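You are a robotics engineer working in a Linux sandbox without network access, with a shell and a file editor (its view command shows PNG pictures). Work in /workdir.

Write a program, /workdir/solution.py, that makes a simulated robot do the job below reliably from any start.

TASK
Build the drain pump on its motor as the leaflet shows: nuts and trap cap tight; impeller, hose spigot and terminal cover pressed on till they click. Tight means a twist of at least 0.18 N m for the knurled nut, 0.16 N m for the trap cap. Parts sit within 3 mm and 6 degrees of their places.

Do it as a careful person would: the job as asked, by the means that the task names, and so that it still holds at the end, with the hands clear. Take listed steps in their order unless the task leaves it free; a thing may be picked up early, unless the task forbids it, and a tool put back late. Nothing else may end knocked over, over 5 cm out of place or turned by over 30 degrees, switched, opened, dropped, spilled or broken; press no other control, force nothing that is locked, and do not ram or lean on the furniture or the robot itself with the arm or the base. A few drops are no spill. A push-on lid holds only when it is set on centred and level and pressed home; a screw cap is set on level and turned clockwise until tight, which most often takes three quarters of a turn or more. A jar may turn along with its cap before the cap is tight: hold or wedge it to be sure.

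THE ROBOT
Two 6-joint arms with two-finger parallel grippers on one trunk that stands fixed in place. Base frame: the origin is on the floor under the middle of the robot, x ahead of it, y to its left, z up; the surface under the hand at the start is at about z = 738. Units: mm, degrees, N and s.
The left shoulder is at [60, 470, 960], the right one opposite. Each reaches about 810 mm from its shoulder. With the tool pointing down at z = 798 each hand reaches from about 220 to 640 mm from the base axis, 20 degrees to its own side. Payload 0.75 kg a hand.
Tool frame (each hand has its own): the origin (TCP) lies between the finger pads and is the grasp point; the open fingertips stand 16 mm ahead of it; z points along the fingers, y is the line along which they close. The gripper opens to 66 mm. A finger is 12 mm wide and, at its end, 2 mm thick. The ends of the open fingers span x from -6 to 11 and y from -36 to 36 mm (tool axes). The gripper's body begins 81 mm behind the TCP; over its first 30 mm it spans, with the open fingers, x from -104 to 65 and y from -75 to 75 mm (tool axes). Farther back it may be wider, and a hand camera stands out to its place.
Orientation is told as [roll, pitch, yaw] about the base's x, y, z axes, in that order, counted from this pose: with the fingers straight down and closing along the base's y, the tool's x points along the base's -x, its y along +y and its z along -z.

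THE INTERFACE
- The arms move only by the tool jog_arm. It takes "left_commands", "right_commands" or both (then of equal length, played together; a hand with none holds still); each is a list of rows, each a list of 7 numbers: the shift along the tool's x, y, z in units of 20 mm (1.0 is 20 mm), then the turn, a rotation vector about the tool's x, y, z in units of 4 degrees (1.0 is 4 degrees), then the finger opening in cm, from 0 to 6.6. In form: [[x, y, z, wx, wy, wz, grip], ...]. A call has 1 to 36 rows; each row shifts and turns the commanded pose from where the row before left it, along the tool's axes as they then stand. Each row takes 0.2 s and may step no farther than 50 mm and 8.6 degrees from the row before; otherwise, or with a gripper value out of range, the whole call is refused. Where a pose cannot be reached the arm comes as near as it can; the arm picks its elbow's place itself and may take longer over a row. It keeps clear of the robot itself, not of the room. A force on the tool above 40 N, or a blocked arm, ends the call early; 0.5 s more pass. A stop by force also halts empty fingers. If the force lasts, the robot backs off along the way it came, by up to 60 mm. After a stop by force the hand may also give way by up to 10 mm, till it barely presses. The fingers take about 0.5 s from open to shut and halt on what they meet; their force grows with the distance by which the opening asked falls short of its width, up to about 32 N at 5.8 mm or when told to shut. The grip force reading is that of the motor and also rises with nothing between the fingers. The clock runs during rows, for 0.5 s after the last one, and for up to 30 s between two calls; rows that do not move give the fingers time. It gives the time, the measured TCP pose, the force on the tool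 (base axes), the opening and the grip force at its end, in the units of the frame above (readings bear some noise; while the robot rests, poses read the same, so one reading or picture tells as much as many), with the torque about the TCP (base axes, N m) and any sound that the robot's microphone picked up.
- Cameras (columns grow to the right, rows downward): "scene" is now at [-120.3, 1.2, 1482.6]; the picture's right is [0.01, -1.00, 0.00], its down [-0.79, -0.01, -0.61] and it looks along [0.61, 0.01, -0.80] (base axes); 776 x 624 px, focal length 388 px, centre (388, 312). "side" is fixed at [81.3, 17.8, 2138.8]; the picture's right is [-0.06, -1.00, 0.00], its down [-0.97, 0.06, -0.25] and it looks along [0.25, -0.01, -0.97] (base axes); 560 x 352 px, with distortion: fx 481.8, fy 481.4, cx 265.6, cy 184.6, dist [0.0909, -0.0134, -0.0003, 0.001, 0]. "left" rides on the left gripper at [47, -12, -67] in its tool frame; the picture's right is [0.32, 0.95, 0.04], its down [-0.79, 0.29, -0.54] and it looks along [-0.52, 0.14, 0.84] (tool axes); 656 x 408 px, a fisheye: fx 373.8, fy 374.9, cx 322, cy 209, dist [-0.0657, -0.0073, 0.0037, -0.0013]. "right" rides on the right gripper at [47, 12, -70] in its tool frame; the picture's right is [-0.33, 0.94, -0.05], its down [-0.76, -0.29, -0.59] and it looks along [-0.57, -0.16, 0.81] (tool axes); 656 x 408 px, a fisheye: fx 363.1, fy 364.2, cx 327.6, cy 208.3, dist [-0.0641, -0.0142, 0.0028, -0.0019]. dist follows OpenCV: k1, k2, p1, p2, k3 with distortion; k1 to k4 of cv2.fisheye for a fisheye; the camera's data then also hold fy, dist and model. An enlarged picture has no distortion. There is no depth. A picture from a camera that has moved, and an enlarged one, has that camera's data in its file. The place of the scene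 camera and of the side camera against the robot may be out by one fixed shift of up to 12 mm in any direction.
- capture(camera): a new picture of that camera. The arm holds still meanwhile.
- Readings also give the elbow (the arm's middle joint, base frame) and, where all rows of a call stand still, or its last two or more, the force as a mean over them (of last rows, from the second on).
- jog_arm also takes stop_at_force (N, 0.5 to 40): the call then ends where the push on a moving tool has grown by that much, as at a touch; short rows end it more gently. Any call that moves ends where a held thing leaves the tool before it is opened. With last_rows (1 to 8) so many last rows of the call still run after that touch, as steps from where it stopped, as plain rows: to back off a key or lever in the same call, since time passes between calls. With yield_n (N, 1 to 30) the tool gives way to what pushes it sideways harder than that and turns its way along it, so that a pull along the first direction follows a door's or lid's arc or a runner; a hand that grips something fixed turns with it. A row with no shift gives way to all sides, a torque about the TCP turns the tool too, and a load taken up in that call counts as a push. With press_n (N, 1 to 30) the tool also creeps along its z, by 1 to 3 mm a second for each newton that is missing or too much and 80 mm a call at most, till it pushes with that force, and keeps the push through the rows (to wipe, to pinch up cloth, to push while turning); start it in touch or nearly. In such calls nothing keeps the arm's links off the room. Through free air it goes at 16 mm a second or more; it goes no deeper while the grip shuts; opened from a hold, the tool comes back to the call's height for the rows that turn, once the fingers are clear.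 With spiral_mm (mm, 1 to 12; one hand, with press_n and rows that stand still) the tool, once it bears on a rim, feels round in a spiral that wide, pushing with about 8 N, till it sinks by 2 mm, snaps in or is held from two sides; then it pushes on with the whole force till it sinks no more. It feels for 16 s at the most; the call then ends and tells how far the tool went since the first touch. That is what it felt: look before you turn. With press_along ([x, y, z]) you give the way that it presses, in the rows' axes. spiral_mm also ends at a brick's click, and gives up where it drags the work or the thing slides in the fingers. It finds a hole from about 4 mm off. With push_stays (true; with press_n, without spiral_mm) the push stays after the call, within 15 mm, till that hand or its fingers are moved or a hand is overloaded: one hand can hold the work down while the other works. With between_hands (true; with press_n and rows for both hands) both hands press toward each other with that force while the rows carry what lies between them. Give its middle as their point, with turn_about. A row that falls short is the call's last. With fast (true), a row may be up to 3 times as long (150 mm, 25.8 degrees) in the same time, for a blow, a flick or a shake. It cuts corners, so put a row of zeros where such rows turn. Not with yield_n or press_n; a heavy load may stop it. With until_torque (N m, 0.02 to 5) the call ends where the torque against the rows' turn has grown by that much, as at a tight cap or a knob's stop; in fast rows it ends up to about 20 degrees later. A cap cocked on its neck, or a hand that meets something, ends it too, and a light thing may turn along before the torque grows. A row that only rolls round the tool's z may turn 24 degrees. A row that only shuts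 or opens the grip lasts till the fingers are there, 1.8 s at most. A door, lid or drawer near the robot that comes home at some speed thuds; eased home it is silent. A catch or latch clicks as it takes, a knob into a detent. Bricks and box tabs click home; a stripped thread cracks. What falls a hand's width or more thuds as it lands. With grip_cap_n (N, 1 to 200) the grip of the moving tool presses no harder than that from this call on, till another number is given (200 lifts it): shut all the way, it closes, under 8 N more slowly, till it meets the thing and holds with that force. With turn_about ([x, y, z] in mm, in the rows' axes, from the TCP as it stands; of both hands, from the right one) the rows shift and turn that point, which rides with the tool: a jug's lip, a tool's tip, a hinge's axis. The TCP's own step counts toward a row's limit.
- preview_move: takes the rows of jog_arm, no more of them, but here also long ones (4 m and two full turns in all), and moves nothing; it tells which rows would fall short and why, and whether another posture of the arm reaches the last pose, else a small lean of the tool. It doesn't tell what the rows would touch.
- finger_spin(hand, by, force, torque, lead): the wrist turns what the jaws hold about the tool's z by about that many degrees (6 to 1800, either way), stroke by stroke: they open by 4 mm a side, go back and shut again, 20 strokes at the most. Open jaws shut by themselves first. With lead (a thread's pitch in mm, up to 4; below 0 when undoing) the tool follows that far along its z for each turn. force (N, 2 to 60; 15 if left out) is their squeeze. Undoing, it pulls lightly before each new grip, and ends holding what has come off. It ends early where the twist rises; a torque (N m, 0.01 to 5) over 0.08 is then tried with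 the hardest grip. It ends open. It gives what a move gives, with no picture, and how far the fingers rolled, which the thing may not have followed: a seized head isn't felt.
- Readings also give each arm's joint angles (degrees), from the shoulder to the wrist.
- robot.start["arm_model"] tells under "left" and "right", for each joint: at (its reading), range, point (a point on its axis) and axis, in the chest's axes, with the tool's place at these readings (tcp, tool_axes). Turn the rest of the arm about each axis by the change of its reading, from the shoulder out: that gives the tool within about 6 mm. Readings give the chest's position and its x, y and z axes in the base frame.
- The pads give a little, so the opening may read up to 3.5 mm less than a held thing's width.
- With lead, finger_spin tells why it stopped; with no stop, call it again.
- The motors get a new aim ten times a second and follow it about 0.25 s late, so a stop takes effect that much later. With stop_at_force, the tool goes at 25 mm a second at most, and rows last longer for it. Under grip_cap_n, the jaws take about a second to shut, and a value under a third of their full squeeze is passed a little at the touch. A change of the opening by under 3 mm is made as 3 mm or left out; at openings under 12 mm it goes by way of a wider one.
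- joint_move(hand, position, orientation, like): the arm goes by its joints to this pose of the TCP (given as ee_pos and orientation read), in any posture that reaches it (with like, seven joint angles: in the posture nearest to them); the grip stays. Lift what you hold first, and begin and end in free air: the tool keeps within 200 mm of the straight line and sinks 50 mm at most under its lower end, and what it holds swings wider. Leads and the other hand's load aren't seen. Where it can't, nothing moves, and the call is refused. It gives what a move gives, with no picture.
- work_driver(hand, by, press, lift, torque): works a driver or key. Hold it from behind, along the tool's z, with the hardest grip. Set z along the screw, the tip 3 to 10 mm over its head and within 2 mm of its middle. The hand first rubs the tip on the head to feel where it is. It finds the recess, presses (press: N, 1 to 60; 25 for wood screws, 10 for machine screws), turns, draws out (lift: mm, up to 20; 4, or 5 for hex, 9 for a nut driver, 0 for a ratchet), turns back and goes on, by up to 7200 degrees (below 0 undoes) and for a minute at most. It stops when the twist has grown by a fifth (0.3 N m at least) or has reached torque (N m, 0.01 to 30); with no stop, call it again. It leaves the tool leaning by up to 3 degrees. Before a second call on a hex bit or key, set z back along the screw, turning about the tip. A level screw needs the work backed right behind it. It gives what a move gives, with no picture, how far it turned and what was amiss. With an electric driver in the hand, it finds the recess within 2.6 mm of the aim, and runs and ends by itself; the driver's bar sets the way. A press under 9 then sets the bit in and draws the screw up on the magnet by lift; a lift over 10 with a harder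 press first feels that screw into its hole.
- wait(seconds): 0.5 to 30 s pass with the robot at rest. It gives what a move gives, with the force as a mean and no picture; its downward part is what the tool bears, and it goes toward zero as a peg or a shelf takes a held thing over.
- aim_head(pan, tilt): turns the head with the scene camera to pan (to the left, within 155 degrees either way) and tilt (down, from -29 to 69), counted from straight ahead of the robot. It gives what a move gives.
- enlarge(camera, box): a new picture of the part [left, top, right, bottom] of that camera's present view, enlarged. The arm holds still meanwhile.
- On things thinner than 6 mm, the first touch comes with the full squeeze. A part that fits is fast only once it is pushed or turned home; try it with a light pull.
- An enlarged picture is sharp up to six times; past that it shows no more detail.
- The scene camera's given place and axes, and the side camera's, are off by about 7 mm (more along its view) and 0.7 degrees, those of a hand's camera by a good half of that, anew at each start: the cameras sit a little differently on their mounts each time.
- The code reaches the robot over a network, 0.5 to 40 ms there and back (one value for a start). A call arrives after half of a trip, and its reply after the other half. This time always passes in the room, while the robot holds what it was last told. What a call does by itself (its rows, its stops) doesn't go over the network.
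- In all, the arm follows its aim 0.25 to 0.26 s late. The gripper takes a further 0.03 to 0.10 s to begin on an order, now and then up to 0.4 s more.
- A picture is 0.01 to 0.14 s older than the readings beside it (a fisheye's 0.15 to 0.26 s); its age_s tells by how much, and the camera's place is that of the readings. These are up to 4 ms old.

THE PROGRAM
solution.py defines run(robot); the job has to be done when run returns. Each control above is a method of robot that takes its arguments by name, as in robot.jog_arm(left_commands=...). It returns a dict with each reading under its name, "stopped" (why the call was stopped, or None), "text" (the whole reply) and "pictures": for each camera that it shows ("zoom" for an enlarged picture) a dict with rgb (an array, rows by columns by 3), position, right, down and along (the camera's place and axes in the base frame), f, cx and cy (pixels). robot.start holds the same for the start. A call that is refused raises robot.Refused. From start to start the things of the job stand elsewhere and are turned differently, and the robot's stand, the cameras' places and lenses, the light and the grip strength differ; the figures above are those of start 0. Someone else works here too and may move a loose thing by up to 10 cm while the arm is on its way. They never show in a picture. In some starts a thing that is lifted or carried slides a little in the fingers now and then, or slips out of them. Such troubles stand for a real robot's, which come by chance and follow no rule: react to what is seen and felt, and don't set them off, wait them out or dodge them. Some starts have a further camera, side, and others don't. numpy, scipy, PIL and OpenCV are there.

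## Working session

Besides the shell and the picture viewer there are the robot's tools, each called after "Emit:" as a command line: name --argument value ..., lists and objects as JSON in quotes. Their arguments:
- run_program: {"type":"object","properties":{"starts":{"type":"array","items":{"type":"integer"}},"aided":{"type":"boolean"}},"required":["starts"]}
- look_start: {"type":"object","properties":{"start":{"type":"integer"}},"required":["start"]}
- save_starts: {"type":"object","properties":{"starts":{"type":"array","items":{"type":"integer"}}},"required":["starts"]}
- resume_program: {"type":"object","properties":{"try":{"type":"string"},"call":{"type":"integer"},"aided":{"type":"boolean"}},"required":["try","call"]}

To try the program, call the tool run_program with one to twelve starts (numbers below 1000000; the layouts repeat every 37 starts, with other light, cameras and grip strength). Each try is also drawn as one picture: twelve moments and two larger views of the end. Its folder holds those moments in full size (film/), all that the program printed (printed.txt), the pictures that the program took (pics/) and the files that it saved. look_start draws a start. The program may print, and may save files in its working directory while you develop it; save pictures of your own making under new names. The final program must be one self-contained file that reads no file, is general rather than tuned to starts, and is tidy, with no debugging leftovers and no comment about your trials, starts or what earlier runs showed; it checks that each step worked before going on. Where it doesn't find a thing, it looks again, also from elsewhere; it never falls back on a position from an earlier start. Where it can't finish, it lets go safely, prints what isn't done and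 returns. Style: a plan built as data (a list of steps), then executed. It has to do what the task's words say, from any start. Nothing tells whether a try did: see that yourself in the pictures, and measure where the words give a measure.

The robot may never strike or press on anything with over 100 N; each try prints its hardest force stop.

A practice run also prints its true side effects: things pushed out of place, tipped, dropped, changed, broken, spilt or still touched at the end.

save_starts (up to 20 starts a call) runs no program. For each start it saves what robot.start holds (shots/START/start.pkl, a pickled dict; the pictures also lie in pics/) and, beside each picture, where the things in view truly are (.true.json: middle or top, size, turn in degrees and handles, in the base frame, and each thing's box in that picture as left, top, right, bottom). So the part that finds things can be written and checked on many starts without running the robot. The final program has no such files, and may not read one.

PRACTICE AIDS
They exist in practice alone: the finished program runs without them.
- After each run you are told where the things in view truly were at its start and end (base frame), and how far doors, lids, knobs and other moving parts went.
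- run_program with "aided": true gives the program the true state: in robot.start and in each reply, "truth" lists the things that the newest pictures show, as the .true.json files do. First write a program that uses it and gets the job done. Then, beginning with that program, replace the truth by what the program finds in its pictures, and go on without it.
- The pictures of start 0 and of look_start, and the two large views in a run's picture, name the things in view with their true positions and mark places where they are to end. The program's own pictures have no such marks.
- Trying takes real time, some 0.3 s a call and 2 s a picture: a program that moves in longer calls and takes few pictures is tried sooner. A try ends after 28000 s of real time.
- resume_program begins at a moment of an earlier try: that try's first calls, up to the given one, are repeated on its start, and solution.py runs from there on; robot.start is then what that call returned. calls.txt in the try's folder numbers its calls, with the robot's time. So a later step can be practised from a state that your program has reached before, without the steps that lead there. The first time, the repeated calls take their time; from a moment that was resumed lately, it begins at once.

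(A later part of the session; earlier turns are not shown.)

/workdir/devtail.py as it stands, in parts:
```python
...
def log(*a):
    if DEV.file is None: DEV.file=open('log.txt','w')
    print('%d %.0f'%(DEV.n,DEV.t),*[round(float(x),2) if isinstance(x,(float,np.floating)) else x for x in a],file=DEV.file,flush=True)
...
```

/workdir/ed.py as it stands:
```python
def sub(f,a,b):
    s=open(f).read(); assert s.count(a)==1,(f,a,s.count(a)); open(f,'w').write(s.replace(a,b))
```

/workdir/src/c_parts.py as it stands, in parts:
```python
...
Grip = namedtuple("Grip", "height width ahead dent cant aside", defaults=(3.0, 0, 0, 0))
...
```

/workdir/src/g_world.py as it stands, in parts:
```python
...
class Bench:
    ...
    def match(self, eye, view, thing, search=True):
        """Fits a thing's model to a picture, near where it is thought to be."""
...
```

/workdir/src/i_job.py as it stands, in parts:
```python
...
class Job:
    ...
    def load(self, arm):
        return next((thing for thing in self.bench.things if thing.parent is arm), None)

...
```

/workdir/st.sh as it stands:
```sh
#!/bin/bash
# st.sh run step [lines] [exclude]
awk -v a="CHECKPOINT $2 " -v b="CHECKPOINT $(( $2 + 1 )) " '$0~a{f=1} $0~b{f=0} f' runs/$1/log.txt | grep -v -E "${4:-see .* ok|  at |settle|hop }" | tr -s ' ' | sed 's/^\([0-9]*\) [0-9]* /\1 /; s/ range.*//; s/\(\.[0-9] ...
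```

```bash
cd /workdir && cat src/g_xfind.py
```

```text
# ---------------------------------------------------------------- finding things

class Head:
    """The scene camera."""
    keys = ["head"]

    def __init__(self, robot, belief):
        self.robot, self.belief, self.told = robot, belief, None
        belief.reset("head", 0, np.r_[8, 8, 11, [0.7 * DEG] * 3])

    def camera(self):
        return self.told @ twist(self.belief["head"])

    def look(self):
        """One picture of the whole table, put together from enlarged ones."""
        self.robot.aim_head(pan=0, tilt=53)
        self.robot.wait(seconds=0.5)
        picture = self.robot.capture(camera="scene")["pictures"]["scene"]
        whole = View(picture)
        self.told, (width, height) = whole.told, whole.size // 3 + 3
        bottom = int(min(whole.project(apply(inv(whole.told), (170, 0, 738)))[1], whole.size[1]))
        boxes = [[int(left), int(top), int(left + width), int(top + height)] for left in np.linspace(0, whole.size[0] - width, 3)
                 for top in (max(bottom - 1.5 * height, 0), bottom - height)]
        return stitched(picture, boxes[0][1], bottom, [self.robot.enlarge(camera="scene", box=box)["pictures"]["zoom"] for box in boxes])


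def stitched(picture, top, bottom, tiles):
    """Those rows of the picture at three times its size, with the tiles laid over it."""
    result = dict(picture, f=3 * picture["f"], cx=3 * picture["cx"], cy=3 * (picture["cy"] - top),
                  rgb=cv2.resize(picture["rgb"][top:bottom], None, fx=3, fy=3))
    for tile in tiles:
        k = result["f"] / tile["f"]
        move = [[k, 0, result["cx"] - 0.5 - k * (tile["cx"] - 0.5)], [0, k, result["cy"] - 0.5 - k * (tile["cy"] - 0.5)]]
        cv2.warpAffine(tile["rgb"], np.array(move), result["rgb"].shape[1::-1], result["rgb"], borderMode=cv2.BORDER_TRANSPARENT)
    return View(result)


class Chart:
    """A picture's colours laid out on the table's plane, a cell to a millimetre."""
    CORNER, SIZE, FARTHEST = np.array([150, -780]), (780, 1560), 860

    def __init__(self, bench, view, camera):
        self.bench, self.view, self.camera, self.eye = bench, view, camera, camera[:3, 3]
        cells = np.dstack([*np.indices(self.SIZE, np.float32) + self.CORNER[:, None, None], np.full(self.SIZE, bench.top)]).astype(np.float32)
        seen = cv2.transform(cells, inv(camera)[:3])
        pixels = view.project(seen).astype(np.float32)
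        clear = (cv2.remap(view.free, pixels, None, cv2.INTER_NEAREST) > 0) & (seen[..., 2] < 2.2 * (self.eye[2] - bench.top))
        clear &= cells[..., 0] + (self.eye[0] - cells[..., 0]) * (835 - bench.top) / (self.eye[2] - bench.top) > 178
        r, g, b = np.log(cv2.GaussianBlur(cv2.remap(view.rgb, pixels, None, cv2.INTER_LINEAR).astype(np.float32), (0, 0), 0.8) + 8).transpose(2, 0, 1)
        redness, warmth, light = r - g, (r + g) / 2 - b, np.maximum(r, g)
        middle = clear & (warmth > 0.15) & (np.abs(cells[..., 0] - 470) < 230) & (np.abs(cells[..., 1]) < 600)
        middle[0, 0] = True
        red, warm = np.median(redness[middle]), np.median(warmth[middle])
        plain = (middle & (np.abs(redness - red) < 0.12) & (np.abs(warmth - warm) < 0.2)).astype(np.float32)
        self.light = light - (cv2.blur(light * plain, (201, 201)) + 0.01 * np.median(light[middle])) / (cv2.blur(plain, (201, 201)) + 0.01)
        self.colours = np.select(
            [~clear, (b - r > 0.5) & (b - g > 0.22), (redness < -0.27) & (g - b > 0.12), redness > max(0.5, red + 0.27),
             (self.light < -0.75) & (warmth < 0.75 * warm) | (self.light < -1.3), warmth < 0.55 * warm, (warmth > warm + 0.45) & (self.light > -0.6)],
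            [UNSEEN, BLUE, GREEN, RED, BLACK, PALE, YELLOW], WOOD).astype(np.uint8)
        self.wood, self.beyond = self.colours == WOOD, ~clear
        wide = cv2.morphologyEx(np.uint8(self.colours == BLACK), cv2.MORPH_OPEN, np.ones((1, 161)))
        self.colours[wide > 0] = UNSEEN
        _, patches = cv2.connectedComponents(cv2.morphologyEx(np.uint8(self.wood), cv2.MORPH_OPEN, np.ones((41, 41))))
        boards = np.uint8(np.isin(patches, np.unique(patches[middle])) & (patches > 0))
        self.table = cv2.fillConvexPoly(boards, cv2.convexHull(cv2.findNonZero(boards)), 1) if boards.any() else boards

    def cell(self, points):
        """The cells in front of which these points appear."""
        rays = points - self.eye
        return np.round(self.eye[:2] + rays[..., :2] * (self.bench.top - self.eye[2]) / rays[..., 2:] - self.CORNER).astype(np.int32)

    def cover(self, thing):
        outline = cv2.convexHull(self.cell(thing.cloud())[:, ::-1].copy())
        hidden = cv2.dilate(cv2.fillConvexPoly(0 * self.colours, outline, 1), np.ones((5, 5)))
        if thing is self.bench.motor and self.bench.fallen:
            # What has fallen may lie on the base plate, so that counts as a part of the table.
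            cells = np.argwhere(hidden)
            eye, points = (apply(inv(thing.pose()), p) / self.bench.scale for p in (self.eye, np.c_[cells + self.CORNER, np.full(len(cells), self.bench.top)]))
            heights = eye[2] + np.hstack([MOTOR.first_hit(eye, some) for some in np.array_split(points, 12)]) * (points[:, 2] - eye[2])
            plate, hidden[tuple(cells.T)] = hidden > 0, heights > 6.2
            hidden = cv2.dilate(hidden, np.ones((7, 7)))
            self.wood |= plate & (hidden == 0) & (self.colours == PALE)
            self.colours[self.wood] = WOOD
        self.colours[(hidden > 0) & ~self.wood] = UNSEEN

    def behind(self, points):
        """The colours with which these points appear."""
        return self.colours[tuple(np.clip(self.cell(points), 0, np.subtract(self.SIZE, 1)).T)]

    def shows(self, points):
        """The share of these points that are in open view."""
        return np.mean(self.behind(points) != UNSEEN)

    def taken(self, points):
        """Whether something that is not known to be there lies on the table under these points."""
        for thing in self.bench.things:
            self.cover(thing)
        outline = cv2.convexHull(np.int32(points[:, 1::-1] - self.CORNER[::-1]))
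        strange = cv2.morphologyEx(np.uint8(~self.wood & (self.colours != UNSEEN)), cv2.MORPH_OPEN, np.ones((11, 11))) & self.table
        log("  taken", cv2.countNonZero(strange & cv2.dilate(cv2.fillConvexPoly(0 * strange, outline, 1), np.ones((15, 15)))), self.shows(points))  # dev
        return cv2.countNonZero(strange & cv2.dilate(cv2.fillConvexPoly(0 * strange, outline, 1), np.ones((15, 15)))) > 300

    def blobs(self, kind, count):
        """The cells that look most like the middle of such a thing, with wood all round it."""
        size = min(int(1.3 * kind.model.radius + 0.35 * kind.model.height), 130)
        if kind.paint == [WOOD]:
            slope = np.hypot(cv2.Sobel(self.light, -1, 1, 0), cv2.Sobel(self.light, -1, 0, 1))
            inner = np.clip(slope - np.percentile(slope[self.wood], 97), 0, 0.3) * 10 * cv2.erode(np.uint8(self.wood), np.ones((15, 15)))
            # The block has a black sole, and the table's own corners look much like it.
            inner += 0.5 * (self.colours != UNSEEN) * cv2.morphologyEx(np.uint8(~self.wood), cv2.MORPH_TOPHAT, np.ones((75, 75)))
            inner *= cv2.erode(self.table | self.beyond, np.ones((21, 201)))
        else:
            inner = np.isin(self.colours, colours_of(kind))
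            widest = min(int(1.5 * size) + 20 | 1, 115)
            if kind.model is MOTOR:
                inner, widest = np.where(self.colours == PALE, 0.3, inner), 261
            inner = inner * cv2.morphologyEx(np.uint8(~self.wood), cv2.MORPH_TOPHAT, np.ones((widest, widest)))
        inner = inner * self.table
        inner[self.FARTHEST - self.CORNER[0]:] = 0
        mass = cv2.blur(cv2.blur(np.float32(inner), (size, size)), (size, size))
        _, _, boxes, middles = cv2.connectedComponentsWithStats(cv2.dilate(np.uint8(inner > 0), np.ones((5, 5))))
        cells = [*np.argwhere((mass > 0.04) & (mass >= cv2.dilate(mass, np.ones((size // 2 | 1,) * 2)))),
                 *middles[(boxes[:, 2:4].max(1) > 0.6 * size) & (boxes[:, 2:4].max(1) < 2.6 * size), ::-1].astype(int)]
        merit, found = mass * cv2.blur(np.float32(self.wood | (self.colours == UNSEEN)), (2 * size + 50,) * 2) ** 2, []
        for cell in sorted(cells, key=lambda cell: -merit[tuple(cell)]):
            if merit[tuple(cell)] > 0.012 and all(norm(cell - other) > size / 3 for other in found):
                found.append(cell)
        return found[:count]

    def placed(self, kind, cell, axes):
        """The pose with these axes in which the thing rests on the table and appears at that cell."""
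        middle = axes[:, 2] * kind.model.height * self.bench.scale / 2
        height = middle[2] - (kind.model.cloud @ axes[2]).min(initial=0) * self.bench.scale
        ray = np.r_[cell + self.CORNER, self.bench.top] - self.eye
        return pose(self.eye + ray * (1 + height / ray[2]) - middle, axes)

    def match(self, kind, cell, axes, riders):
        """Slides the thing's painted outline round a cell. Gives the best likeness and the pose there."""
        size = math.hypot(kind.model.radius, kind.model.height / 2)
        step = int(size / 42) + 1
        half, play = int((1.25 * size + 9) / step), int((12 + 0.35 * size) / step)
        grid = (np.indices((2 * half + 1,) * 2).reshape(2, -1).T - half) * step + cell + self.CORNER
        where = self.placed(kind, cell, axes)
        nearest, paint = np.full(len(grid), np.inf), np.full(len(grid), WOOD)
        for part, offset in [(kind, np.eye(4))] + riders:
            eye, points = (apply(inv(where @ offset), p) / self.bench.scale for p in (self.eye, np.c_[grid, 0 * paint + self.bench.top]))
            share = part.model.first_hit(eye, points)
            hit = np.flatnonzero(share < nearest)
            nearest[hit], paint[hit] = share[hit], part.paint[0]
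            for colour, normal, beyond in part.paint[1:]:
                paint[hit[(eye + share[hit, None] * (points[hit] - eye)) @ normal > beyond]] = colour
        paint = paint.reshape(2 * half + 1, -1)
        rim = np.abs(cv2.distanceTransform(np.uint8(paint == WOOD), cv2.DIST_L2, 3) - 3.5) < 2.1
        rows, columns = (np.clip(at + step * np.arange(-half - play, half + play + 1), 0, most - 1) for at, most in zip(cell, self.SIZE))
        patch = self.colours[np.ix_(rows, columns)]
        layers = [(np.select([patch == WOOD, patch == UNSEEN], [0, -0.1], -0.8), rim / rim.sum())]
        layers += [(np.select([patch == WOOD, patch == UNSEEN, patch == colour], [0, 0.55, 1], 0.45), (paint == colour) / (paint != WOOD).sum())
                   for colour in np.unique(paint)[1:]]
        _, best, _, at = cv2.minMaxLoc(sum(cv2.matchTemplate(np.float32(seen), np.float32(shape), cv2.TM_CCORR) for seen, shape in layers))
        return best, self.placed(kind, cell + step * (np.array(at[::-1]) - play), axes)

    def sighting(self, kind, cell, riders=()):
        """The likeness and the pose of such a thing near that cell, by its colours and then by its edges."""
        guesses = []
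        for rank, (tip, spin) in enumerate(kind.postures):
            full = 360 if tip % 180 else kind.period or 1
            turns = [rot(Z * yaw * DEG) @ rot(Y * tip * DEG) @ rot(Z * spin * DEG) for yaw in range(0, full, 15)]
            if kind.paint == [WOOD]:
                guesses += [(0.6, self.placed(kind, cell, axes), rank, 11) for axes in turns]
            else:
                guesses += [(*guess, rank, 2.5) for guess in sorted((self.match(kind, cell, axes, list(riders)) for axes in turns), key=lambda guess: -guess[0])[:3]]
        least, results = max(0.5, max(guess[0] for guess in guesses) - 0.12), [(-math.inf, 0.0, None)]
        for likeness, where, rank, shift in guesses:
            if likeness > least:
                spread = spread_about(pose(Z * kind.model.height / 2, where[:3, :3].T), (shift, shift, 0), (0, 0, 6))
                start = self.bench.nominal(inv(self.camera) @ where)
                fit = self.view.find(kind.model, start, np.c_[spread, np.r_[inv(start)[:3, 3] * self.bench.doubt, 0, 0, 0]])
                found = self.camera @ fit.pose
                where = self.placed(kind, self.cell(apply(found, Z * kind.model.height / 2)), found[:3, :3])
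                results.append((likeness + (fit.support - 0.3) * (fit.count / 150) ** 0.4 - (0.02 if kind in self.bench.fallen else 0.15) * bool(rank), likeness + fit.support, where))
        return max(results, key=lambda result: result[0])[1:]

    def by_edges(self, kind, places):
        """(support, pose) wherever such a thing shows near these places by its edges, and is not of another colour."""
        found, middle = [], Z * kind.model.height / 2
        for (tip, spin), place in itertools.product(kind.postures[:2], places):
            for yaw in range(0, 360 if tip % 180 else kind.period or 1, 30):
                axes = rot(Z * yaw * DEG) @ rot(Y * tip * DEG) @ rot(Z * spin * DEG)
                start = self.bench.nominal(inv(self.camera) @ self.placed(kind, self.cell(np.r_[place, self.bench.top] + middle), axes))
                fit = self.view.find(kind.model, start, spread_about(pose(middle, axes.T), (8, 8, 0), (0, 0, 10)))
                where = self.camera @ pose(fit.pose[:3, 3] * self.bench.scale, fit.pose[:3, :3])
                colours = self.behind(apply(where, kind.model.cloud * self.bench.scale))
                if fit.count > 70 and np.isin(colours, colours_of(kind)).sum() > 0.6 * np.sum(colours != UNSEEN) and apply(where, middle)[0] > 183:
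                    found.append((fit.support - 0.12 * ((tip, spin) != kind.postures[0]), where))
        return found

    def clutter(self):
        """Points on the fronts of the large things that stand on the table and are no part of the job."""
        wood = cv2.morphologyEx(np.uint8(self.wood), cv2.MORPH_OPEN, np.ones((25, 25)))
        table = cv2.erode(self.table, np.ones((81, 81)), borderValue=0)
        bulk = cv2.morphologyEx(np.uint8(~self.wood & (self.colours != UNSEEN)), cv2.MORPH_CLOSE, np.ones((9, 9)))
        bulk = cv2.morphologyEx(bulk, cv2.MORPH_OPEN, np.ones((25, 25))) & (cv2.blur(np.float32(self.colours == BLACK), (61, 61)) < 0.35)
        points = [np.zeros((0, 3))]
        for cell in np.argwhere((bulk & table)[::12, ::12]) * 12:
            foot = cell + self.CORNER
            way, far = unit(foot - self.eye[:2]), norm(foot - self.eye[:2])
            ray = tuple(np.clip(cell + np.outer(np.arange(-30, 620, 10), way), 0, np.subtract(self.SIZE, 1)).astype(int).T)
            if foot[0] > 480 and abs(foot[1]) < 660 and not bulk[ray][:3].all():
                length = 10 * np.argmax(np.r_[(wood & table)[ray][3:], 1])
                points.append([(*foot, z) for z in self.bench.top + np.arange(0, (self.eye[2] - self.bench.top) * length / (far + length) + 9, 18)])
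        return np.vstack(points)

    def ground(self):
        """A grid of places that lie well inside the table's edges."""
        cells = np.argwhere(cv2.erode(self.table, np.ones((61, 61)), borderValue=0)[::12, ::12]) * 12.0
        # The floor in front of the table may have its colour, but is darker.
        light, columns = cv2.blur(self.light, (9, 9)), np.arange(230, 1330, 8)
        steps = (np.clip(light[12:] - light[:-12], 0, 0.35) - 0.15) * (self.colours[12:] == WOOD)
        for slope in np.linspace(-0.2, 0.2, 81):
            rows = np.clip(np.arange(20, 260, 2)[:, None] + slope * (columns - 780), 0, None).astype(int)
            for row in 26 + 2 * np.flatnonzero(steps[rows, columns].sum(1) > 7):
                cells = cells[cells[:, 0] > row + slope * (cells[:, 1] - 780) + 36]
        return cells + self.CORNER


def take_stock(bench, eye, view, ruled_out=()):
    """Checks the known things against a picture, forgets those that are gone and looks for all that are missing."""
    chart, motor = Chart(bench, view, eye.camera()), bench.motor
    if motor.parent:
        motor.loosen((2, 2, 0), (0, 0, 1))
    if not motor.parent or chart.shows(motor.cloud()) > 0.75 and not bench.see(eye, view, motor, 0.4):
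        riders = [(thing.kind, inv(motor.pose()) @ thing.pose()) for thing in bench.things if thing.parent is motor]
        score, where = max([(0, None)] + [chart.sighting(motor.kind, cell, riders) for cell in chart.blobs(motor.kind, 4)], key=lambda found: found[0])
        for rock in (0, 1.5) if score > 1.1 else ():
            bench.rest(motor, where, 30, 5)
            motor.loosen((0, 0, rock), (rock, rock, 0))
            if bench.see(eye, view, motor):
                break
        else:
            raise Trouble("the motor is not in sight")
        chart = Chart(bench, view, eye.camera())
    for thing in sorted(bench.things, key=lambda thing: (thing.loose, -thing.kind.model.radius)):
        if thing.loose and chart.shows(thing.cloud()) > 0.75 and not bench.see(eye, view, thing, 0.4):
            bench.things.remove(thing)
        else:
            chart.cover(thing)
    for least in (1.4, 1.12):
        sightings = [(*chart.sighting(kind, cell), kind) for kind in KINDS.values() if bench.missing(kind)
                     for cell in chart.blobs(kind, (2 if least > 1.3 else 7) + 2 * bench.missing(kind))]
        for score, where, kind in sorted(sightings, key=lambda found: -found[0]):
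            if score > least and bench.missing(kind) and chart.shows(apply(where, kind.model.cloud)) > (0.3 if score > 1.45 else 0.7) \
                    and not any(other is kind and norm(place - where[:3, 3]) < 30 for other, place in ruled_out):
                thing = Thing(kind, bench)
                bench.things.append(thing)
                bench.rest(thing, where, 25, 6)
                if kind in bench.fallen and cKDTree(motor.cloud()).query(thing.cloud())[0].min() < 25:
                    thing.loosen((0, 0, 4), (5, 5, 0))
                bench.see(eye, view, thing, search=False)
                chart.cover(thing)
                log("found", kind.name, score, thing.middle(), tilt(where))  # dev
    return chart
```

```bash
cd /workdir && ls runs/087_start58/ runs/087_start58/film; python mont.py 2 640 runs/087_start58/v/050.jpg runs/087_start62/v/048.jpg; cp tmp/g.png tmp/g1.png; python mont.py 1 1300 runs/087_start58/v/051.jpg runs/087_start62/v/049.jpg; sed -n 30,90p src/c_parts.py
```

```text
runs/087_start58/:
calls.txt
cp
film
film.png
gd
log.txt
pics
printed.txt
solution.py
v

runs/087_start58/film:
00_0s.png
01_59s.png
02_103s.png
03_173s.png
04_266s.png
05_410s.png
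06_552s.png
07_728s.png
08_873s.png
09_1097s.png
10_1238s.png
11_1384s.png
     (4, 10, -72.5, -71.9, 51.4, 60.8, 0), (-10, -4, -72.5, -71.9, 51.4, 60.8, 0)]
    + [(30, 68.5, -8.5, 8.5, 47, 53.7, heading(stud)) for stud in STUDS],
    [(-40, 40, -88, -46, 7, 42, 0), (-31, 31, -44, 12, 14, 35, 0), (-28, 28, -95, -90, 14, 35, 0)])
HOUSING = Model(
    [(0, 0, [(29.5, 0), (37, 0), (37, 46), (35, 48), (28, 48), (28, 64), (24, 64), (24, 75), (23, 76), (20.4, 76),
             (18.9, 74.5), (18.9, 42.4), (11.6, 42.4), (11.6, 40), (29.5, 40), (29.5, 0)]),
     (*OUTLET, [(0, 16), (16.6, 16), (16.6, 38), (13, 38), (13, 52.5), (12, 53.6), (10.6, 53.6), (9.4, 52.4), (9.4, 34), (0, 34)])]
    + [(x, y, [(3.7, 36), (10.6, 36), (10.6, 48), (3.7, 48), (3.7, 36)]) for x, y in STUDS],
    [(33, 54, -4.9, 4.9, 36.4, 47.6, heading(stud)) for stud in STUDS],
    [(33, 50, -8, 8, 18, 36, heading(OUTLET))])
ROTOR = turned_part((0, 0), (8, 0), (9.9, 2), (9.9, 32.3), (9.2, 33), (6.5, 33), (6.5, 53.9), (5.3, 55.1), (3, 55.1),
                    (3, 63.3), (2.2, 64.2), (0, 64.2))
SEAL = turned_part((6.9, 0), (15.4, 0), (16.4, 1), (16.4, 14), (15.4, 15), (8.15, 15), (6.9, 13.75), (6.9, 0))
IMPELLER = Model([(0, 0, [(0, 0), (8, 0), (8, 20.5), (6.5, 22), (0, 22)])],
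                 [(7, 22, -1.45, 1.45, 0.1, 11.8, yaw * DEG) for yaw in (45, 135, 225, 315)])
GASKET = turned_part((25, 0), (28.2, 0), (28.95, 0.8), (28.95, 7.4), (28.35, 8), (25.75, 8), (25, 7.2), (25, 0))
RUBBER = (GASKET, SEAL)
NUT = turned_part((3.25, 0), (7, 0), (7, 5.2), (12.4, 5.2), (12.4, 14.95), (11.35, 16), (3.25, 16), (3.25, 0))
VALVE = turned_part((0, 0), (8, 0), (8.95, 1), (8.95, 20), (8.95, 22.5), (6, 26), (0, 26))
SPIGOT = turned_part((14.5, 0), (16.5, 0), (16.5, 29), (14.4, 31), (11.1, 31), (11.1, 51), (10, 52), (7.8, 52), (7.8, 27),
                     (13.4, 27), (13.4, 1.2), (14.5, 0))
STRAINER = turned_part((0, 0), (16.5, 0), (18.55, 1.6), (18.55, 39.4), (17.95, 40), (15.45, 40), (15.45, 3), (0, 3))
CAP = turned_part((0, 26), (24.5, 26), (24.5, 0), (27.95, 0), (27.95, 27.9), (26.95, 29), (0, 29))
COVER = Model([], [(-17.9, 17.9, -10.9, 10.9, 0.1, 17, 0), (-17.7, 17.7, -10.7, 10.7, 12, 19.8, 0), (-14.7, 14.7, -7.7, 7.7, 0.1, 3, 0)],
              lines=[((x, y, 0), (x, y, 17)) for x in (-15, 15) for y in (-10.9, 10.9)])
BLOCK = Model([(0, 0, [(11, 20.02), (11, 3)])], [(-30, 30, -30, 30, 0, 20, 0)])

WOOD, BLACK, PALE, BLUE, GREEN, RED, YELLOW, UNSEEN = range(8)
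# A grip is across the part's axis, which crosses the pads `ahead` of the tool's z. Rubber is held by a `dent`
# of so many mm. A cant of 90 degrees takes the part by its ends. A ring is taken by its wall, `aside` of its axis.
Grip = namedtuple("Grip", "height width ahead dent cant aside", defaults=(3.0, 0, 0, 0))
# paint: a colour, then (colour, normal, offset) for what lies beyond a plane;
# postures: (tilt, spin) in degrees in which it can lie, the usual one first;
# period: the turn in degrees after which it fits again, 0 for any turn;
# pinch: the grip to fit the part with; waist: the grip to carry it with; squeeze in N
Kind = namedtuple("Kind", "name model paint postures period pinch waist squeeze", defaults=(None, None, 200))
UP, SIDE, OVER = (0, 0), (90, 0), (180, 0)
KINDS = {kind.name: kind for kind in [
    Kind("motor", MOTOR, [BLACK, (RED, -Y, 46), (PALE, -Z, -6.1)], [UP], 360),
    Kind("housing", HOUSING, [PALE], [UP], 360, Grip(75.3, 48), Grip(75.3, 48), 30),
    Kind("magnet rotor", ROTOR, [BLACK, (PALE, Z, 33.1)], [UP, SIDE], 0, Grip(50, 13), Grip(28, 20), 15),
    Kind("shaft seal", SEAL, [BLUE], [UP, SIDE], 0, Grip(13, 33, 3, 3.8), Grip(11, 33, 3, 3.8), 10),
    Kind("impeller", IMPELLER, [PALE], [UP, SIDE, (135, 0)], 90, Grip(19.5, 16), Grip(20, 16), 30),
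    Kind("gasket ring", GASKET, [RED], [UP], 0, Grip(7, 4, 3, 1.8, 14, 27), Grip(7, 4, 3, 1.8, 0, 27)),
    Kind("knurled nut", NUT, [BLACK], [UP, SIDE, OVER], 0, Grip(12.5, 25, 0), Grip(12.5, 25), 30),
    Kind("check valve", VALVE, [RED, (BLACK, Z, 20)], [UP, SIDE, OVER], 0, Grip(22, 18), Grip(16, 18), 12),
    Kind("hose spigot", SPIGOT, [PALE], [SIDE, UP, OVER], 0, Grip(40, 22), Grip(21, 33), 30),
    Kind("coin strainer", STRAINER, [GREEN], [UP, SIDE, OVER], 0, Grip(36, 37), Grip(28, 37), 12),
    Kind("trap cap", CAP, [BLACK], [UP, SIDE, OVER], 0, Grip(16, 56, 0), Grip(16, 56), 25),
    Kind("terminal cover", COVER, [YELLOW], [UP, SIDE, (90, 90), OVER], 180, Grip(14, 22), Grip(12, 22), 25),
    Kind("rotor block", BLOCK, [WOOD], [UP, SIDE, OVER], 90),
]}


def colours_of(kind):
    return kind.paint[:1] + [colour for colour, *_ in kind.paint[1:]]


# ---------------------------------------------------------------- the hand, in the tool's frame

# rail, hand camera, body with the spare camera mount, wrist: (x0, x1, half width, z0, z1)
```

View /workdir/tmp/g1.png

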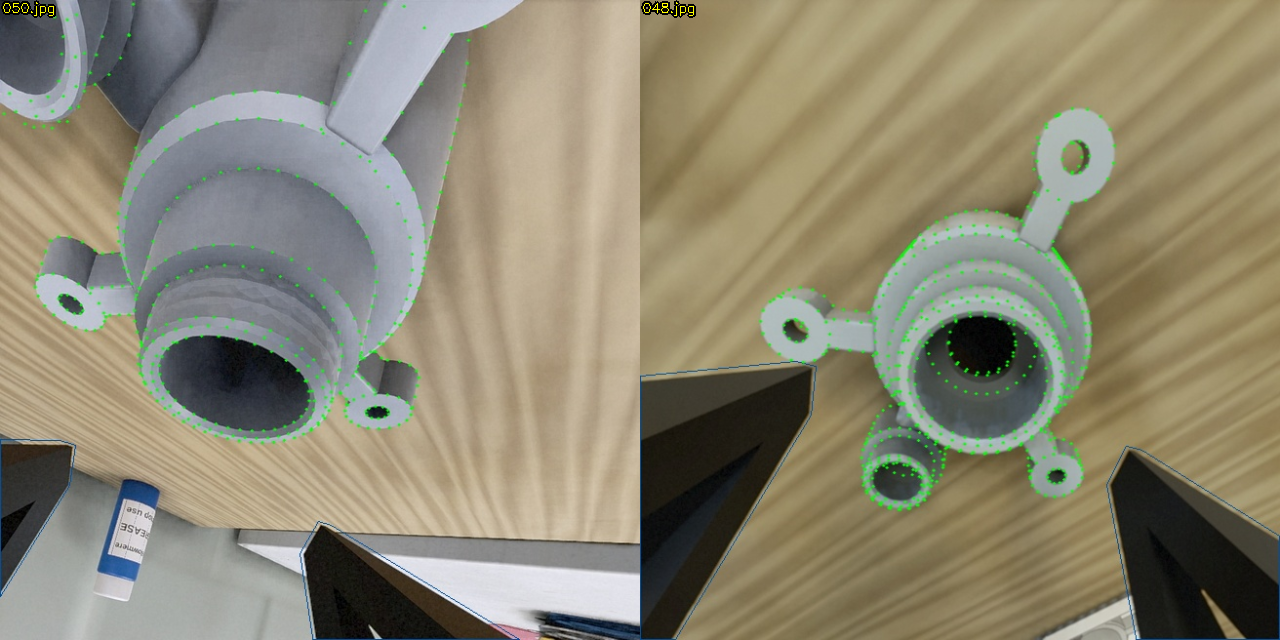

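View /workdir/tmp/g.png

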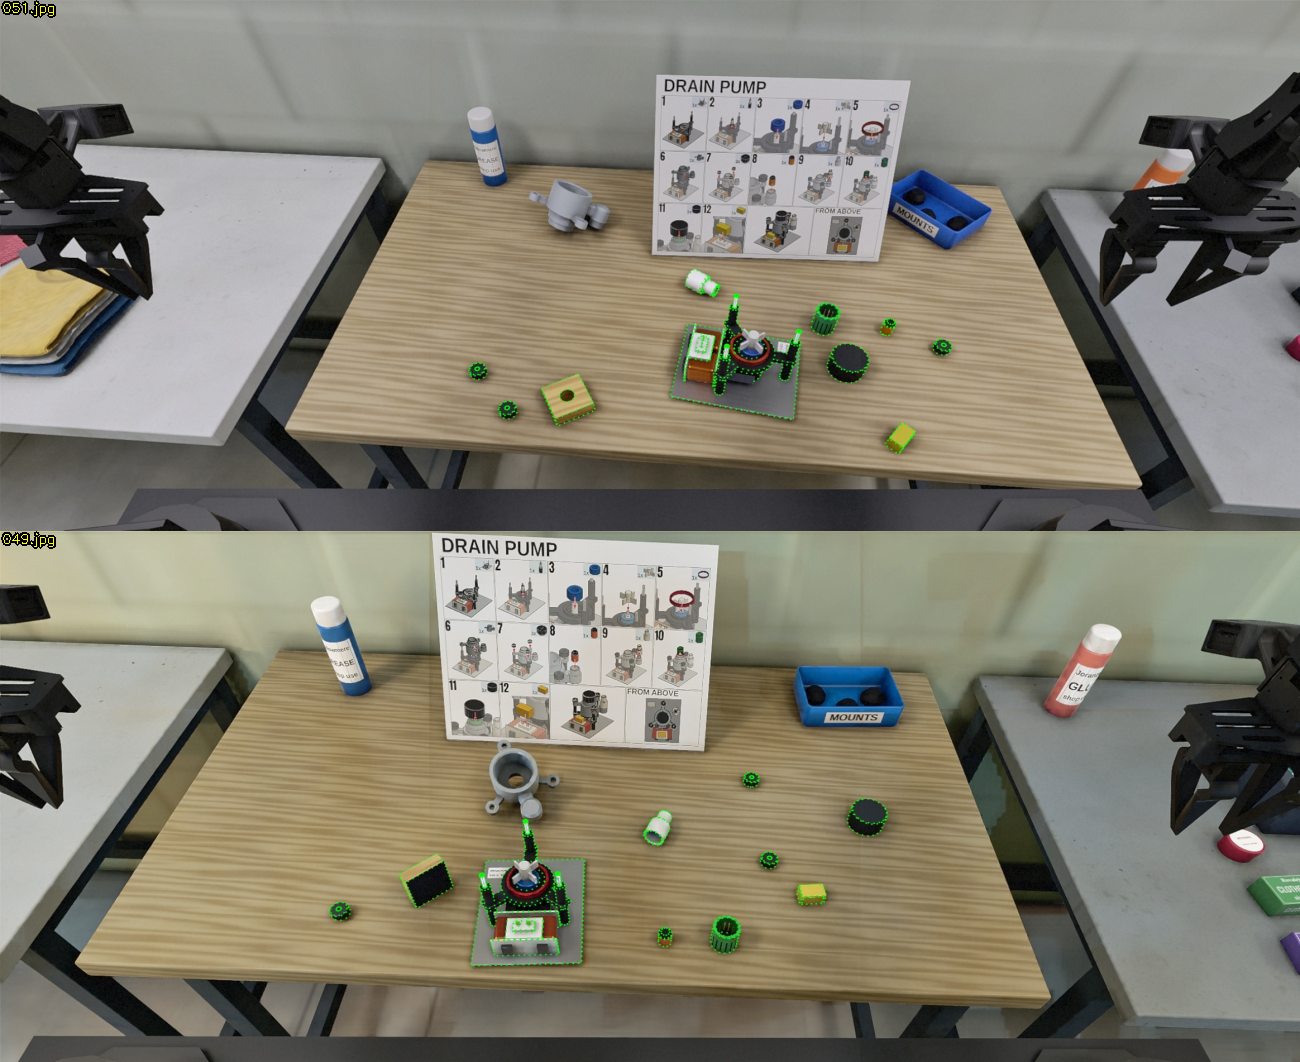

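```bash
cd /workdir && for r in runs/0[4-9]*; do [ -f $r/log.txt ] && awk -v r=$r '/ take /{t=$0; sub(/.* take /,"",t); sub(/ \(.*/,"",t); c=$1} /TROUBLE.*left the tool/{row=$0; sub(/.*in row /,"",row); sub(/ .*/,"",row); print r, t, "call+" $1-c, "row", row, "t", $2}' $r/log.txt; done | cut -c6- | grep -v gasket | sort -k2,3 | column -c 200; echo; cat runs/0[4-9]*/log.txt | grep " take " | sed 's/.* take //; s/ \(left\|right\).*//' | sort | uniq -c
```

```text
     99 check valve
     90 coin strainer
    465 gasket ring
    155 hose spigot
    124 housing
    199 impeller
    337 knurled nut
    142 magnet rotor
    151 motor
    166 shaft seal
    120 terminal cover
    117 trap cap
```

```bash
cd /workdir && cat > drops.sh <<'E'
for r in $@; do [ -f $r/log.txt ] && awk -v r=$r '/ take /{t=$0; sub(/.* take /,"",t); sub(/ \(.*/,"",t); c=$1} / width /{w=$2} /TROUBLE.*left the tool/{row=$0; sub(/.*in row /,"",row); sub(/ .*/,"",row); print r, t, "call+" $1-c, "row", row, "held", $2-w "s"}' $r/log.txt; done | cut -c6- | grep -v gasket | sort -k2,3
E
bash drops.sh runs/0[4-9]*; ls -d runs/0[4-9]* | wc -l
```

```text
060_start3 coin strainer right 0 330 call+8 row 7 held 3s
054_start14 housing left 28 30 call+10 row 11 held 6s
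056_start9 housing left 28 30 call+12 row 7 held 5s
057_start9 housing left 28 30 call+10 row 6 held 4s
064_start15 housing left 0 15 call+10 row 7 held 2s
083_start23 housing left 0 285 call+11 row 7 held 3s
086_start22 housing left 0 210 call+8 row 7 held 2s
087_start58 housing left 50 150 call+11 row 5 held 4s
087_start62 housing left 0 45 call+9 row 11 held 5s
040_start10 knurled nut left 0 300 call+9 row 21 held 6s
068_start54 knurled nut left 0 0 call+102 row 1 held 122s
040_start3 magnet rotor right 0 90 call+8 row 3 held 2s
065_start45 magnet rotor right 0 75 call+9 row 7 held 3s
068_start45 magnet rotor right 0 75 call+10 row 4 held 4s
071_start41 magnet rotor left 15 255 call+9 row 7 held 2s
080_start89 magnet rotor left 28 300 call+9 row 7 held 2s
086_start57 magnet rotor right 0 150 call+9 row 5 held 2s
176
```

```bash
cd /workdir && cat > sl.py <<'E'
import re,glob,numpy as np,collections
D=collections.defaultdict(list)
for f in sorted(glob.glob('runs/0[678]*/log.txt')):
    cur=None
    for l in open(f):
        m=re.match(r'\d+ \d+ take (.*) (left|right) (-?\d+) (\S+) \(([\d.]+), ([\d.]+)',l)
        if m: cur=[m[1],int(m[3]),float(m[5]),float(m[6]),None,[]]; continue
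        m=re.match(r'\d+ \d+ +width (\S+) (\S+)',l)
        if m and cur: cur[4]=float(m[2])/cur[3]
        m=re.match(r'\d+ \d+ +held \[(.*?)\] \[(.*?)\]',l)
        if m and cur and cur[4]:
            p=np.array(m[1].split(),float); a=np.array(m[2].split(),float)/57.3
            g=p+a*((cur[2]-6)*cur[4]+6)-[3,0,10]
            if not cur[5]: D[cur[0]].append((round(float(-g@a),1),f[5:16],cur[1]))
            cur[5].append(g)
for k,v in D.items():
    s=np.array([x[0] for x in v]); print(k,len(s),np.percentile(s,[5,25,50,75,90]).round(1),[x for x in sorted(v)[::-1][:6]])
E
python sl.py
```

```text
magnet rotor 97 [-3.6 -2.1 -1.3 -0.8  0.1] [(1.0, '068_start45', 105), (0.9, '087_start13', 0), (0.6, '071_start56', 0), (0.5, '086_start20', 28), (0.5, '064_start16', 0), (0.3, '080_start90', 0)]
shaft seal 95 [-3.9 -2.4 -1.5 -0.8  0.2] [(2.2, '071_start15', 28), (1.9, '064_start16', 15), (1.2, '073_start41', 15), (0.7, '080_start92', 40), (0.7, '080_start91', 0), (0.5, '080_start93', 0)]
impeller 122 [-1.7 -0.9 -0.4  0.1  0.5] [(1.8, '065_start45', 0), (1.6, '060_start3/', 15), (1.6, '060_start15', 0), (1.1, '080_start90', 0), (1.0, '083_start21', 0), (0.8, '071_start50', 0)]
gasket ring 179 [-1.4  0.2  1.1  2.2  3.6] [(19.3, '064_start48', 0), (18.3, '064_start16', 0), (13.4, '068_start19', 0), (11.2, '060_start14', 0), (7.4, '080_start88', 0), (6.7, '086_start20', 0)]
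housing 88 [-1.7 -0.8 -0.2  0.5  1.4] [(3.9, '087_start61', 50), (3.8, '083_start23', 0), (3.6, '060_start16', 40), (2.4, '080_start90', 50), (2.3, '060_start16', 40), (2.2, '064_start48', 0)]
knurled nut 253 [-2.3 -1.4 -0.8 -0.2  0.4] [(3.3, '071_start15', 0), (1.9, '073_start76', 15), (1.6, '064_start16', 0), (1.5, '068_start19', 0), (1.4, '068_start19', 0), (1.3, '080_start78', 34)]
check valve 74 [-4.1 -2.3 -1.4 -0.5 -0.1] [(1.0, '080_start91', 15), (0.8, '073_start81', 0), (0.4, '083_start24', 0), (0.4, '073_start81', 0), (0.2, '083_start26', 0), (0.2, '071_start15', 15)]
hose spigot 119 [-1.9 -0.9  0.2  0.7  1.3] [(2.4, '060_start17', 52), (1.9, '087_start61', 52), (1.9, '086_start59', 52), (1.9, '060_start3/', -40), (1.8, '080_start91', 52), (1.7, '068_start19', 46)]
coin strainer 68 [-4.7 -3.1 -1.6 -1.  -0.2] [(2.7, '083_start24', 15), (1.6, '086_start57', 0), (0.9, '071_start50', 0), (0.4, '075_start84', 0), (0.4, '075_start83', 0), (0.1, '073_start76', 28)]
trap cap 87 [-2.8 -1.5 -1.  -0.4  0.4] [(4.4, '068_start43', 0), (2.1, '083_start23', 0), (1.4, '083_start23', 15), (0.8, '073_start41', 0), (0.7, '086_start60', 0), (0.7, '075_start87', 28)]
terminal cover 92 [-8.7 -6.2 -5.2 -3.2 -0.4] [(1.7, '068_start54', 28), (0.7, '068_start19', 0), (0.6, '071_start56', 0), (0.5, '083_start26', 0), (0.1, '080_start91', 15), (-0.0, '068_start47', 0)]
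```

```bash
cd /workdir && cp -r src tmp/src_087 && python - <<'E'
from ed import sub
sub('src/c_parts.py','Grip(75.3, 48), Grip(75.3, 48), 30','Grip(59, 56), Grip(59, 56), 30')
E
python build.py all devtail.py "run=guarded(resumed('/workdir/runs/087_startK/cp/4.pkl', 4, 5))"
```

```text
import ok 2284 lines
```

Emit:
resume_program --try "087_start58" --call 328

```text
start 58: the program ran to its end; ended at 1351 s after 483 calls; force stops 0; side effects: none; picture: runs/088_start58/film.png
truly, at the start (base frame, mm): pump motor middle [469.0, -118.0, 790.0], turned 178.0 degrees; magnet rotor middle [462.0, 161.0, 764.0], turned -154.0 degrees; shaft seal middle [345.0, -294.0, 738.0]; gasket ring middle [407.0, 392.0, 734.0]; pump housing middle [586.0, 137.0, 770.0], turned -121.0 degrees; check valve middle [517.0, -414.0, 744.0], turned 135.0 degrees; coin strainer middle [528.0, -308.0, 751.0], turned -153.0 degrees; impeller middle [384.0, -458.0, 742.0], turned 135.0 degrees; knurled nut middle [351.0, 204.0, 739.0], turned 18.0 degrees; knurled nut middle [424.0, 262.0, 739.0], turned 161.0 degrees; knurled nut middle [419.0, -258.0, 739.0], turned 160.0 degrees; hose spigot middle [614.0, -107.0, 748.0], turned -127.0 degrees; trap cap middle [439.0, -329.0, 746.0], turned -172.0 degrees; terminal cover middle [303.0, -379.0, 741.0], turned 136.0 degrees; rotor block middle [371.0, 114.0, 741.0], turned -64.0 degrees
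truly, at the end (base frame, mm): pump motor middle [433.0, -153.0, 790.0], turned 167.0 degrees; magnet rotor middle [431.0, -165.0, 780.0], turned 124.0 degrees; shaft seal middle [429.0, -166.0, 790.0]; gasket ring middle [432.0, -164.0, 790.0]; pump housing middle [800.0, 153.0, 774.0], turned -44.0 degrees; check valve middle [517.0, -414.0, 744.0], turned 135.0 degrees; coin strainer middle [528.0, -308.0, 751.0], turned -153.0 degrees; impeller middle [431.0, -165.0, 814.0], turned -148.0 degrees; knurled nut middle [351.0, 204.0, 739.0], turned 18.0 degrees; knurled nut middle [424.0, 262.0, 739.0], turned 161.0 degrees; knurled nut middle [476.0, -494.0, 739.0], turned 175.0 degrees; hose spigot middle [614.0, -107.0, 748.0], turned -127.0 degrees; trap cap middle [439.0, -329.0, 746.0], turned -172.0 degrees; terminal cover middle [303.0, -379.0, 741.0], turned 136.0 degrees
Trouble: the left arm was stopped in row 5 (left hand): the held thing left the tool; the commanded pose is now the measured one.
Trouble: no housing in sight.
Trouble: no housing in sight.
Trouble: no housing in sight.
Trouble: no housing in sight.
Trouble: no housing in sight.
Trouble: no housing in sight.
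EXC Trouble('too many attempts have failed')
```

Emit:
resume_program --try "087_start62" --call 296

```text
start 62: the program ran to its end; ended at 479 s after 32 calls; force stops 0; side effects: none; picture: runs/089_start62/film.png
truly, at the start (base frame, mm): pump motor middle [461.0, 81.0, 785.0], turned -97.0 degrees; magnet rotor middle [487.0, 348.0, 761.0], turned -174.0 degrees; shaft seal middle [439.0, -91.0, 738.0]; gasket ring middle [559.0, 536.0, 735.0]; pump housing middle [587.0, 335.0, 767.0], turned -102.0 degrees; check valve middle [361.0, -47.0, 743.0], turned -28.0 degrees; coin strainer middle [360.0, -126.0, 750.0], turned 101.0 degrees; impeller middle [469.0, 471.0, 741.0], turned 4.0 degrees; knurled nut middle [497.0, -201.0, 738.0], turned 172.0 degrees; knurled nut middle [440.0, 196.0, 738.0], turned 166.0 degrees; knurled nut middle [666.0, -192.0, 738.0], turned -124.0 degrees; hose spigot middle [556.0, -43.0, 746.0], turned -23.0 degrees; trap cap middle [581.0, -362.0, 744.0], turned -100.0 degrees; terminal cover middle [436.0, -253.0, 740.0], turned 94.0 degrees; rotor block middle [439.0, 277.0, 759.0], turned -49.0 degrees
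truly, at the end (base frame, mm): pump motor middle [410.0, 135.0, 785.0], turned -88.0 degrees; magnet rotor middle [421.0, 136.0, 776.0], turned 176.0 degrees; shaft seal middle [420.0, 135.0, 786.0]; gasket ring middle [421.0, 136.0, 786.0]; pump housing middle [434.0, 132.0, 818.0], turned -88.0 degrees; check valve middle [361.0, -47.0, 743.0], turned -28.0 degrees; coin strainer middle [360.0, -126.0, 750.0], turned 101.0 degrees; impeller middle [421.0, 136.0, 807.0], turned -133.0 degrees; knurled nut middle [497.0, -201.0, 738.0], turned 172.0 degrees; knurled nut middle [401.0, 390.0, 738.0], turned -120.0 degrees; knurled nut middle [666.0, -192.0, 738.0], turned -124.0 degrees; hose spigot middle [556.0, -43.0, 746.0], turned -23.0 degrees; trap cap middle [581.0, -362.0, 744.0], turned -100.0 degrees; terminal cover middle [436.0, -253.0, 740.0], turned 94.0 degrees; rotor block middle [439.0, 277.0, 759.0], turned -49.0 degrees
```

```bash
cd /workdir && ./st.sh 088_start58 4 7 "settle"; ./st.sh 089_start62 4 30 "settle"; for r in 087_start58 087_start62; do grep -c . runs/$r/calls.txt; done; sed -n 335,341p runs/087_start58/calls.txt;  sed -n 301,307p runs/087_start62/calls.txt; python - <<'E'
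import json,glob
f=sorted(glob.glob('/workdir/shots/*/pics/*scene.true.json'))[0]
d=json.load(open(f)); d=d if isinstance(d,list) else d.get('things',d)
for t in d:
    if 'housing' in t['name'] or 'rotor' in t['name']: print(t)
E
```

```text
328 CHECKPOINT 4 call 328
328 take housing left 50 150 (59, 56, 3.0, 0, 0, 0)
334 see 50 housing ok 0.6 933 [-0.4 0.8 -1. 0. 0. 0.3]
337 at [-0.1 0.0 -0.1]
338 width 57.0 57.6 31.6
340 ! jog_arm {'stopped': 'stopped in row 5 (left hand): the held thing left the tool; the commanded pose is now the measured one'
340 TROUBLE the left arm was stopped in row 5 (left hand): the held thing left the tool; the commanded pose is now the measured on
296 CHECKPOINT 4 call 296
296 take housing left 0 45 (59, 56, 3.0, 0, 0, 0)
300 see 48 housing ok 0.5 1213 [-0.3 1. -1.1 -0.2 0.3 0.3]
302 at [-0.1 0.3 -0.6]
303 width 50.1 52.9 33.1
307 see 49 housing ok 0.5 1204 [-3. -2.8 -4.3 -3. 3.2 0.1]
307 held [ 7.5 -0.0 70. ] [ -4.5 0.0 -57.1]
307 see 49 motor ok 0.7 627 [-0.3 0. -0. 0.1 -0. 0.2]
310 see 50 housing ok 0.5 1187 [ 0. 0. -0.1 0. -0. -0. ]
310 held [ 7.5 -0.0 70.1 ] [ -4.5 0.0 -57.1]
310 see 50 motor ok 0.7 700 [ 0. -0.1 -0.1 0.1 -0. -0. ]
314 lowered [-0.9 0.0 0.5] 0.53
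320 see 51 motor ok 0.7 723 [-0.5 0.4 0.7 0.1 0.1 -0. ]
320 see 51 housing ok 0.5 1139 [-1.3 -0.2 0.3 -0.2 0.2 0.1]
320 seated True [-1.1 -0.1 0.2] 0.29
324 see 52 motor ok 0.6 704 [ 0.8 0. 0.1 0.2 -0.1 -0.1]
324 see 52 housing ok 0.5 862 [ 0. -0.3 -0.1 -0.1 -0.3 -0.1]
324 seated True [-1.1 -0.2 0.1] 0.26
815
775
335 534.6 s jog_arm
336 536.0 s jog_arm
337 537.1 s jog_arm
338 539.1 s jog_arm
339 541.1 s jog_arm
340 542.0 s jog_arm
341 543.2 s jog_arm
301 440.3 s jog_arm
302 441.6 s jog_arm
303 442.8 s jog_arm
304 444.7 s jog_arm
305 447.8 s jog_arm
306 448.7 s jog_arm
307 449.8 s jog_arm
{'name': 'magnet rotor', 'centre': [453.0, 54.0, 770.0], 'size': [20.0, 20.0, 65.0], 'yaw': 55.0, 'tilt': 0, 'foot_top_z': [738.0, 803.0], 'box': [363, 291, 372, 312]}
{'name': 'pump housing', 'centre': [629.0, 175.0, 776.0], 'size': [133.0, 117.0, 77.0], 'yaw': -157.0, 'tilt': 0, 'foot_top_z': [738.0, 815.0], 'box': [312, 234, 345, 268]}
{'name': 'rotor block', 'centre': [353.0, 61.0, 748.0], 'size': [61.0, 61.0, 20.0], 'yaw': -73.0, 'tilt': 0, 'foot_top_z': [738.0, 758.0], 'box': [346, 326, 379, 359]}
```

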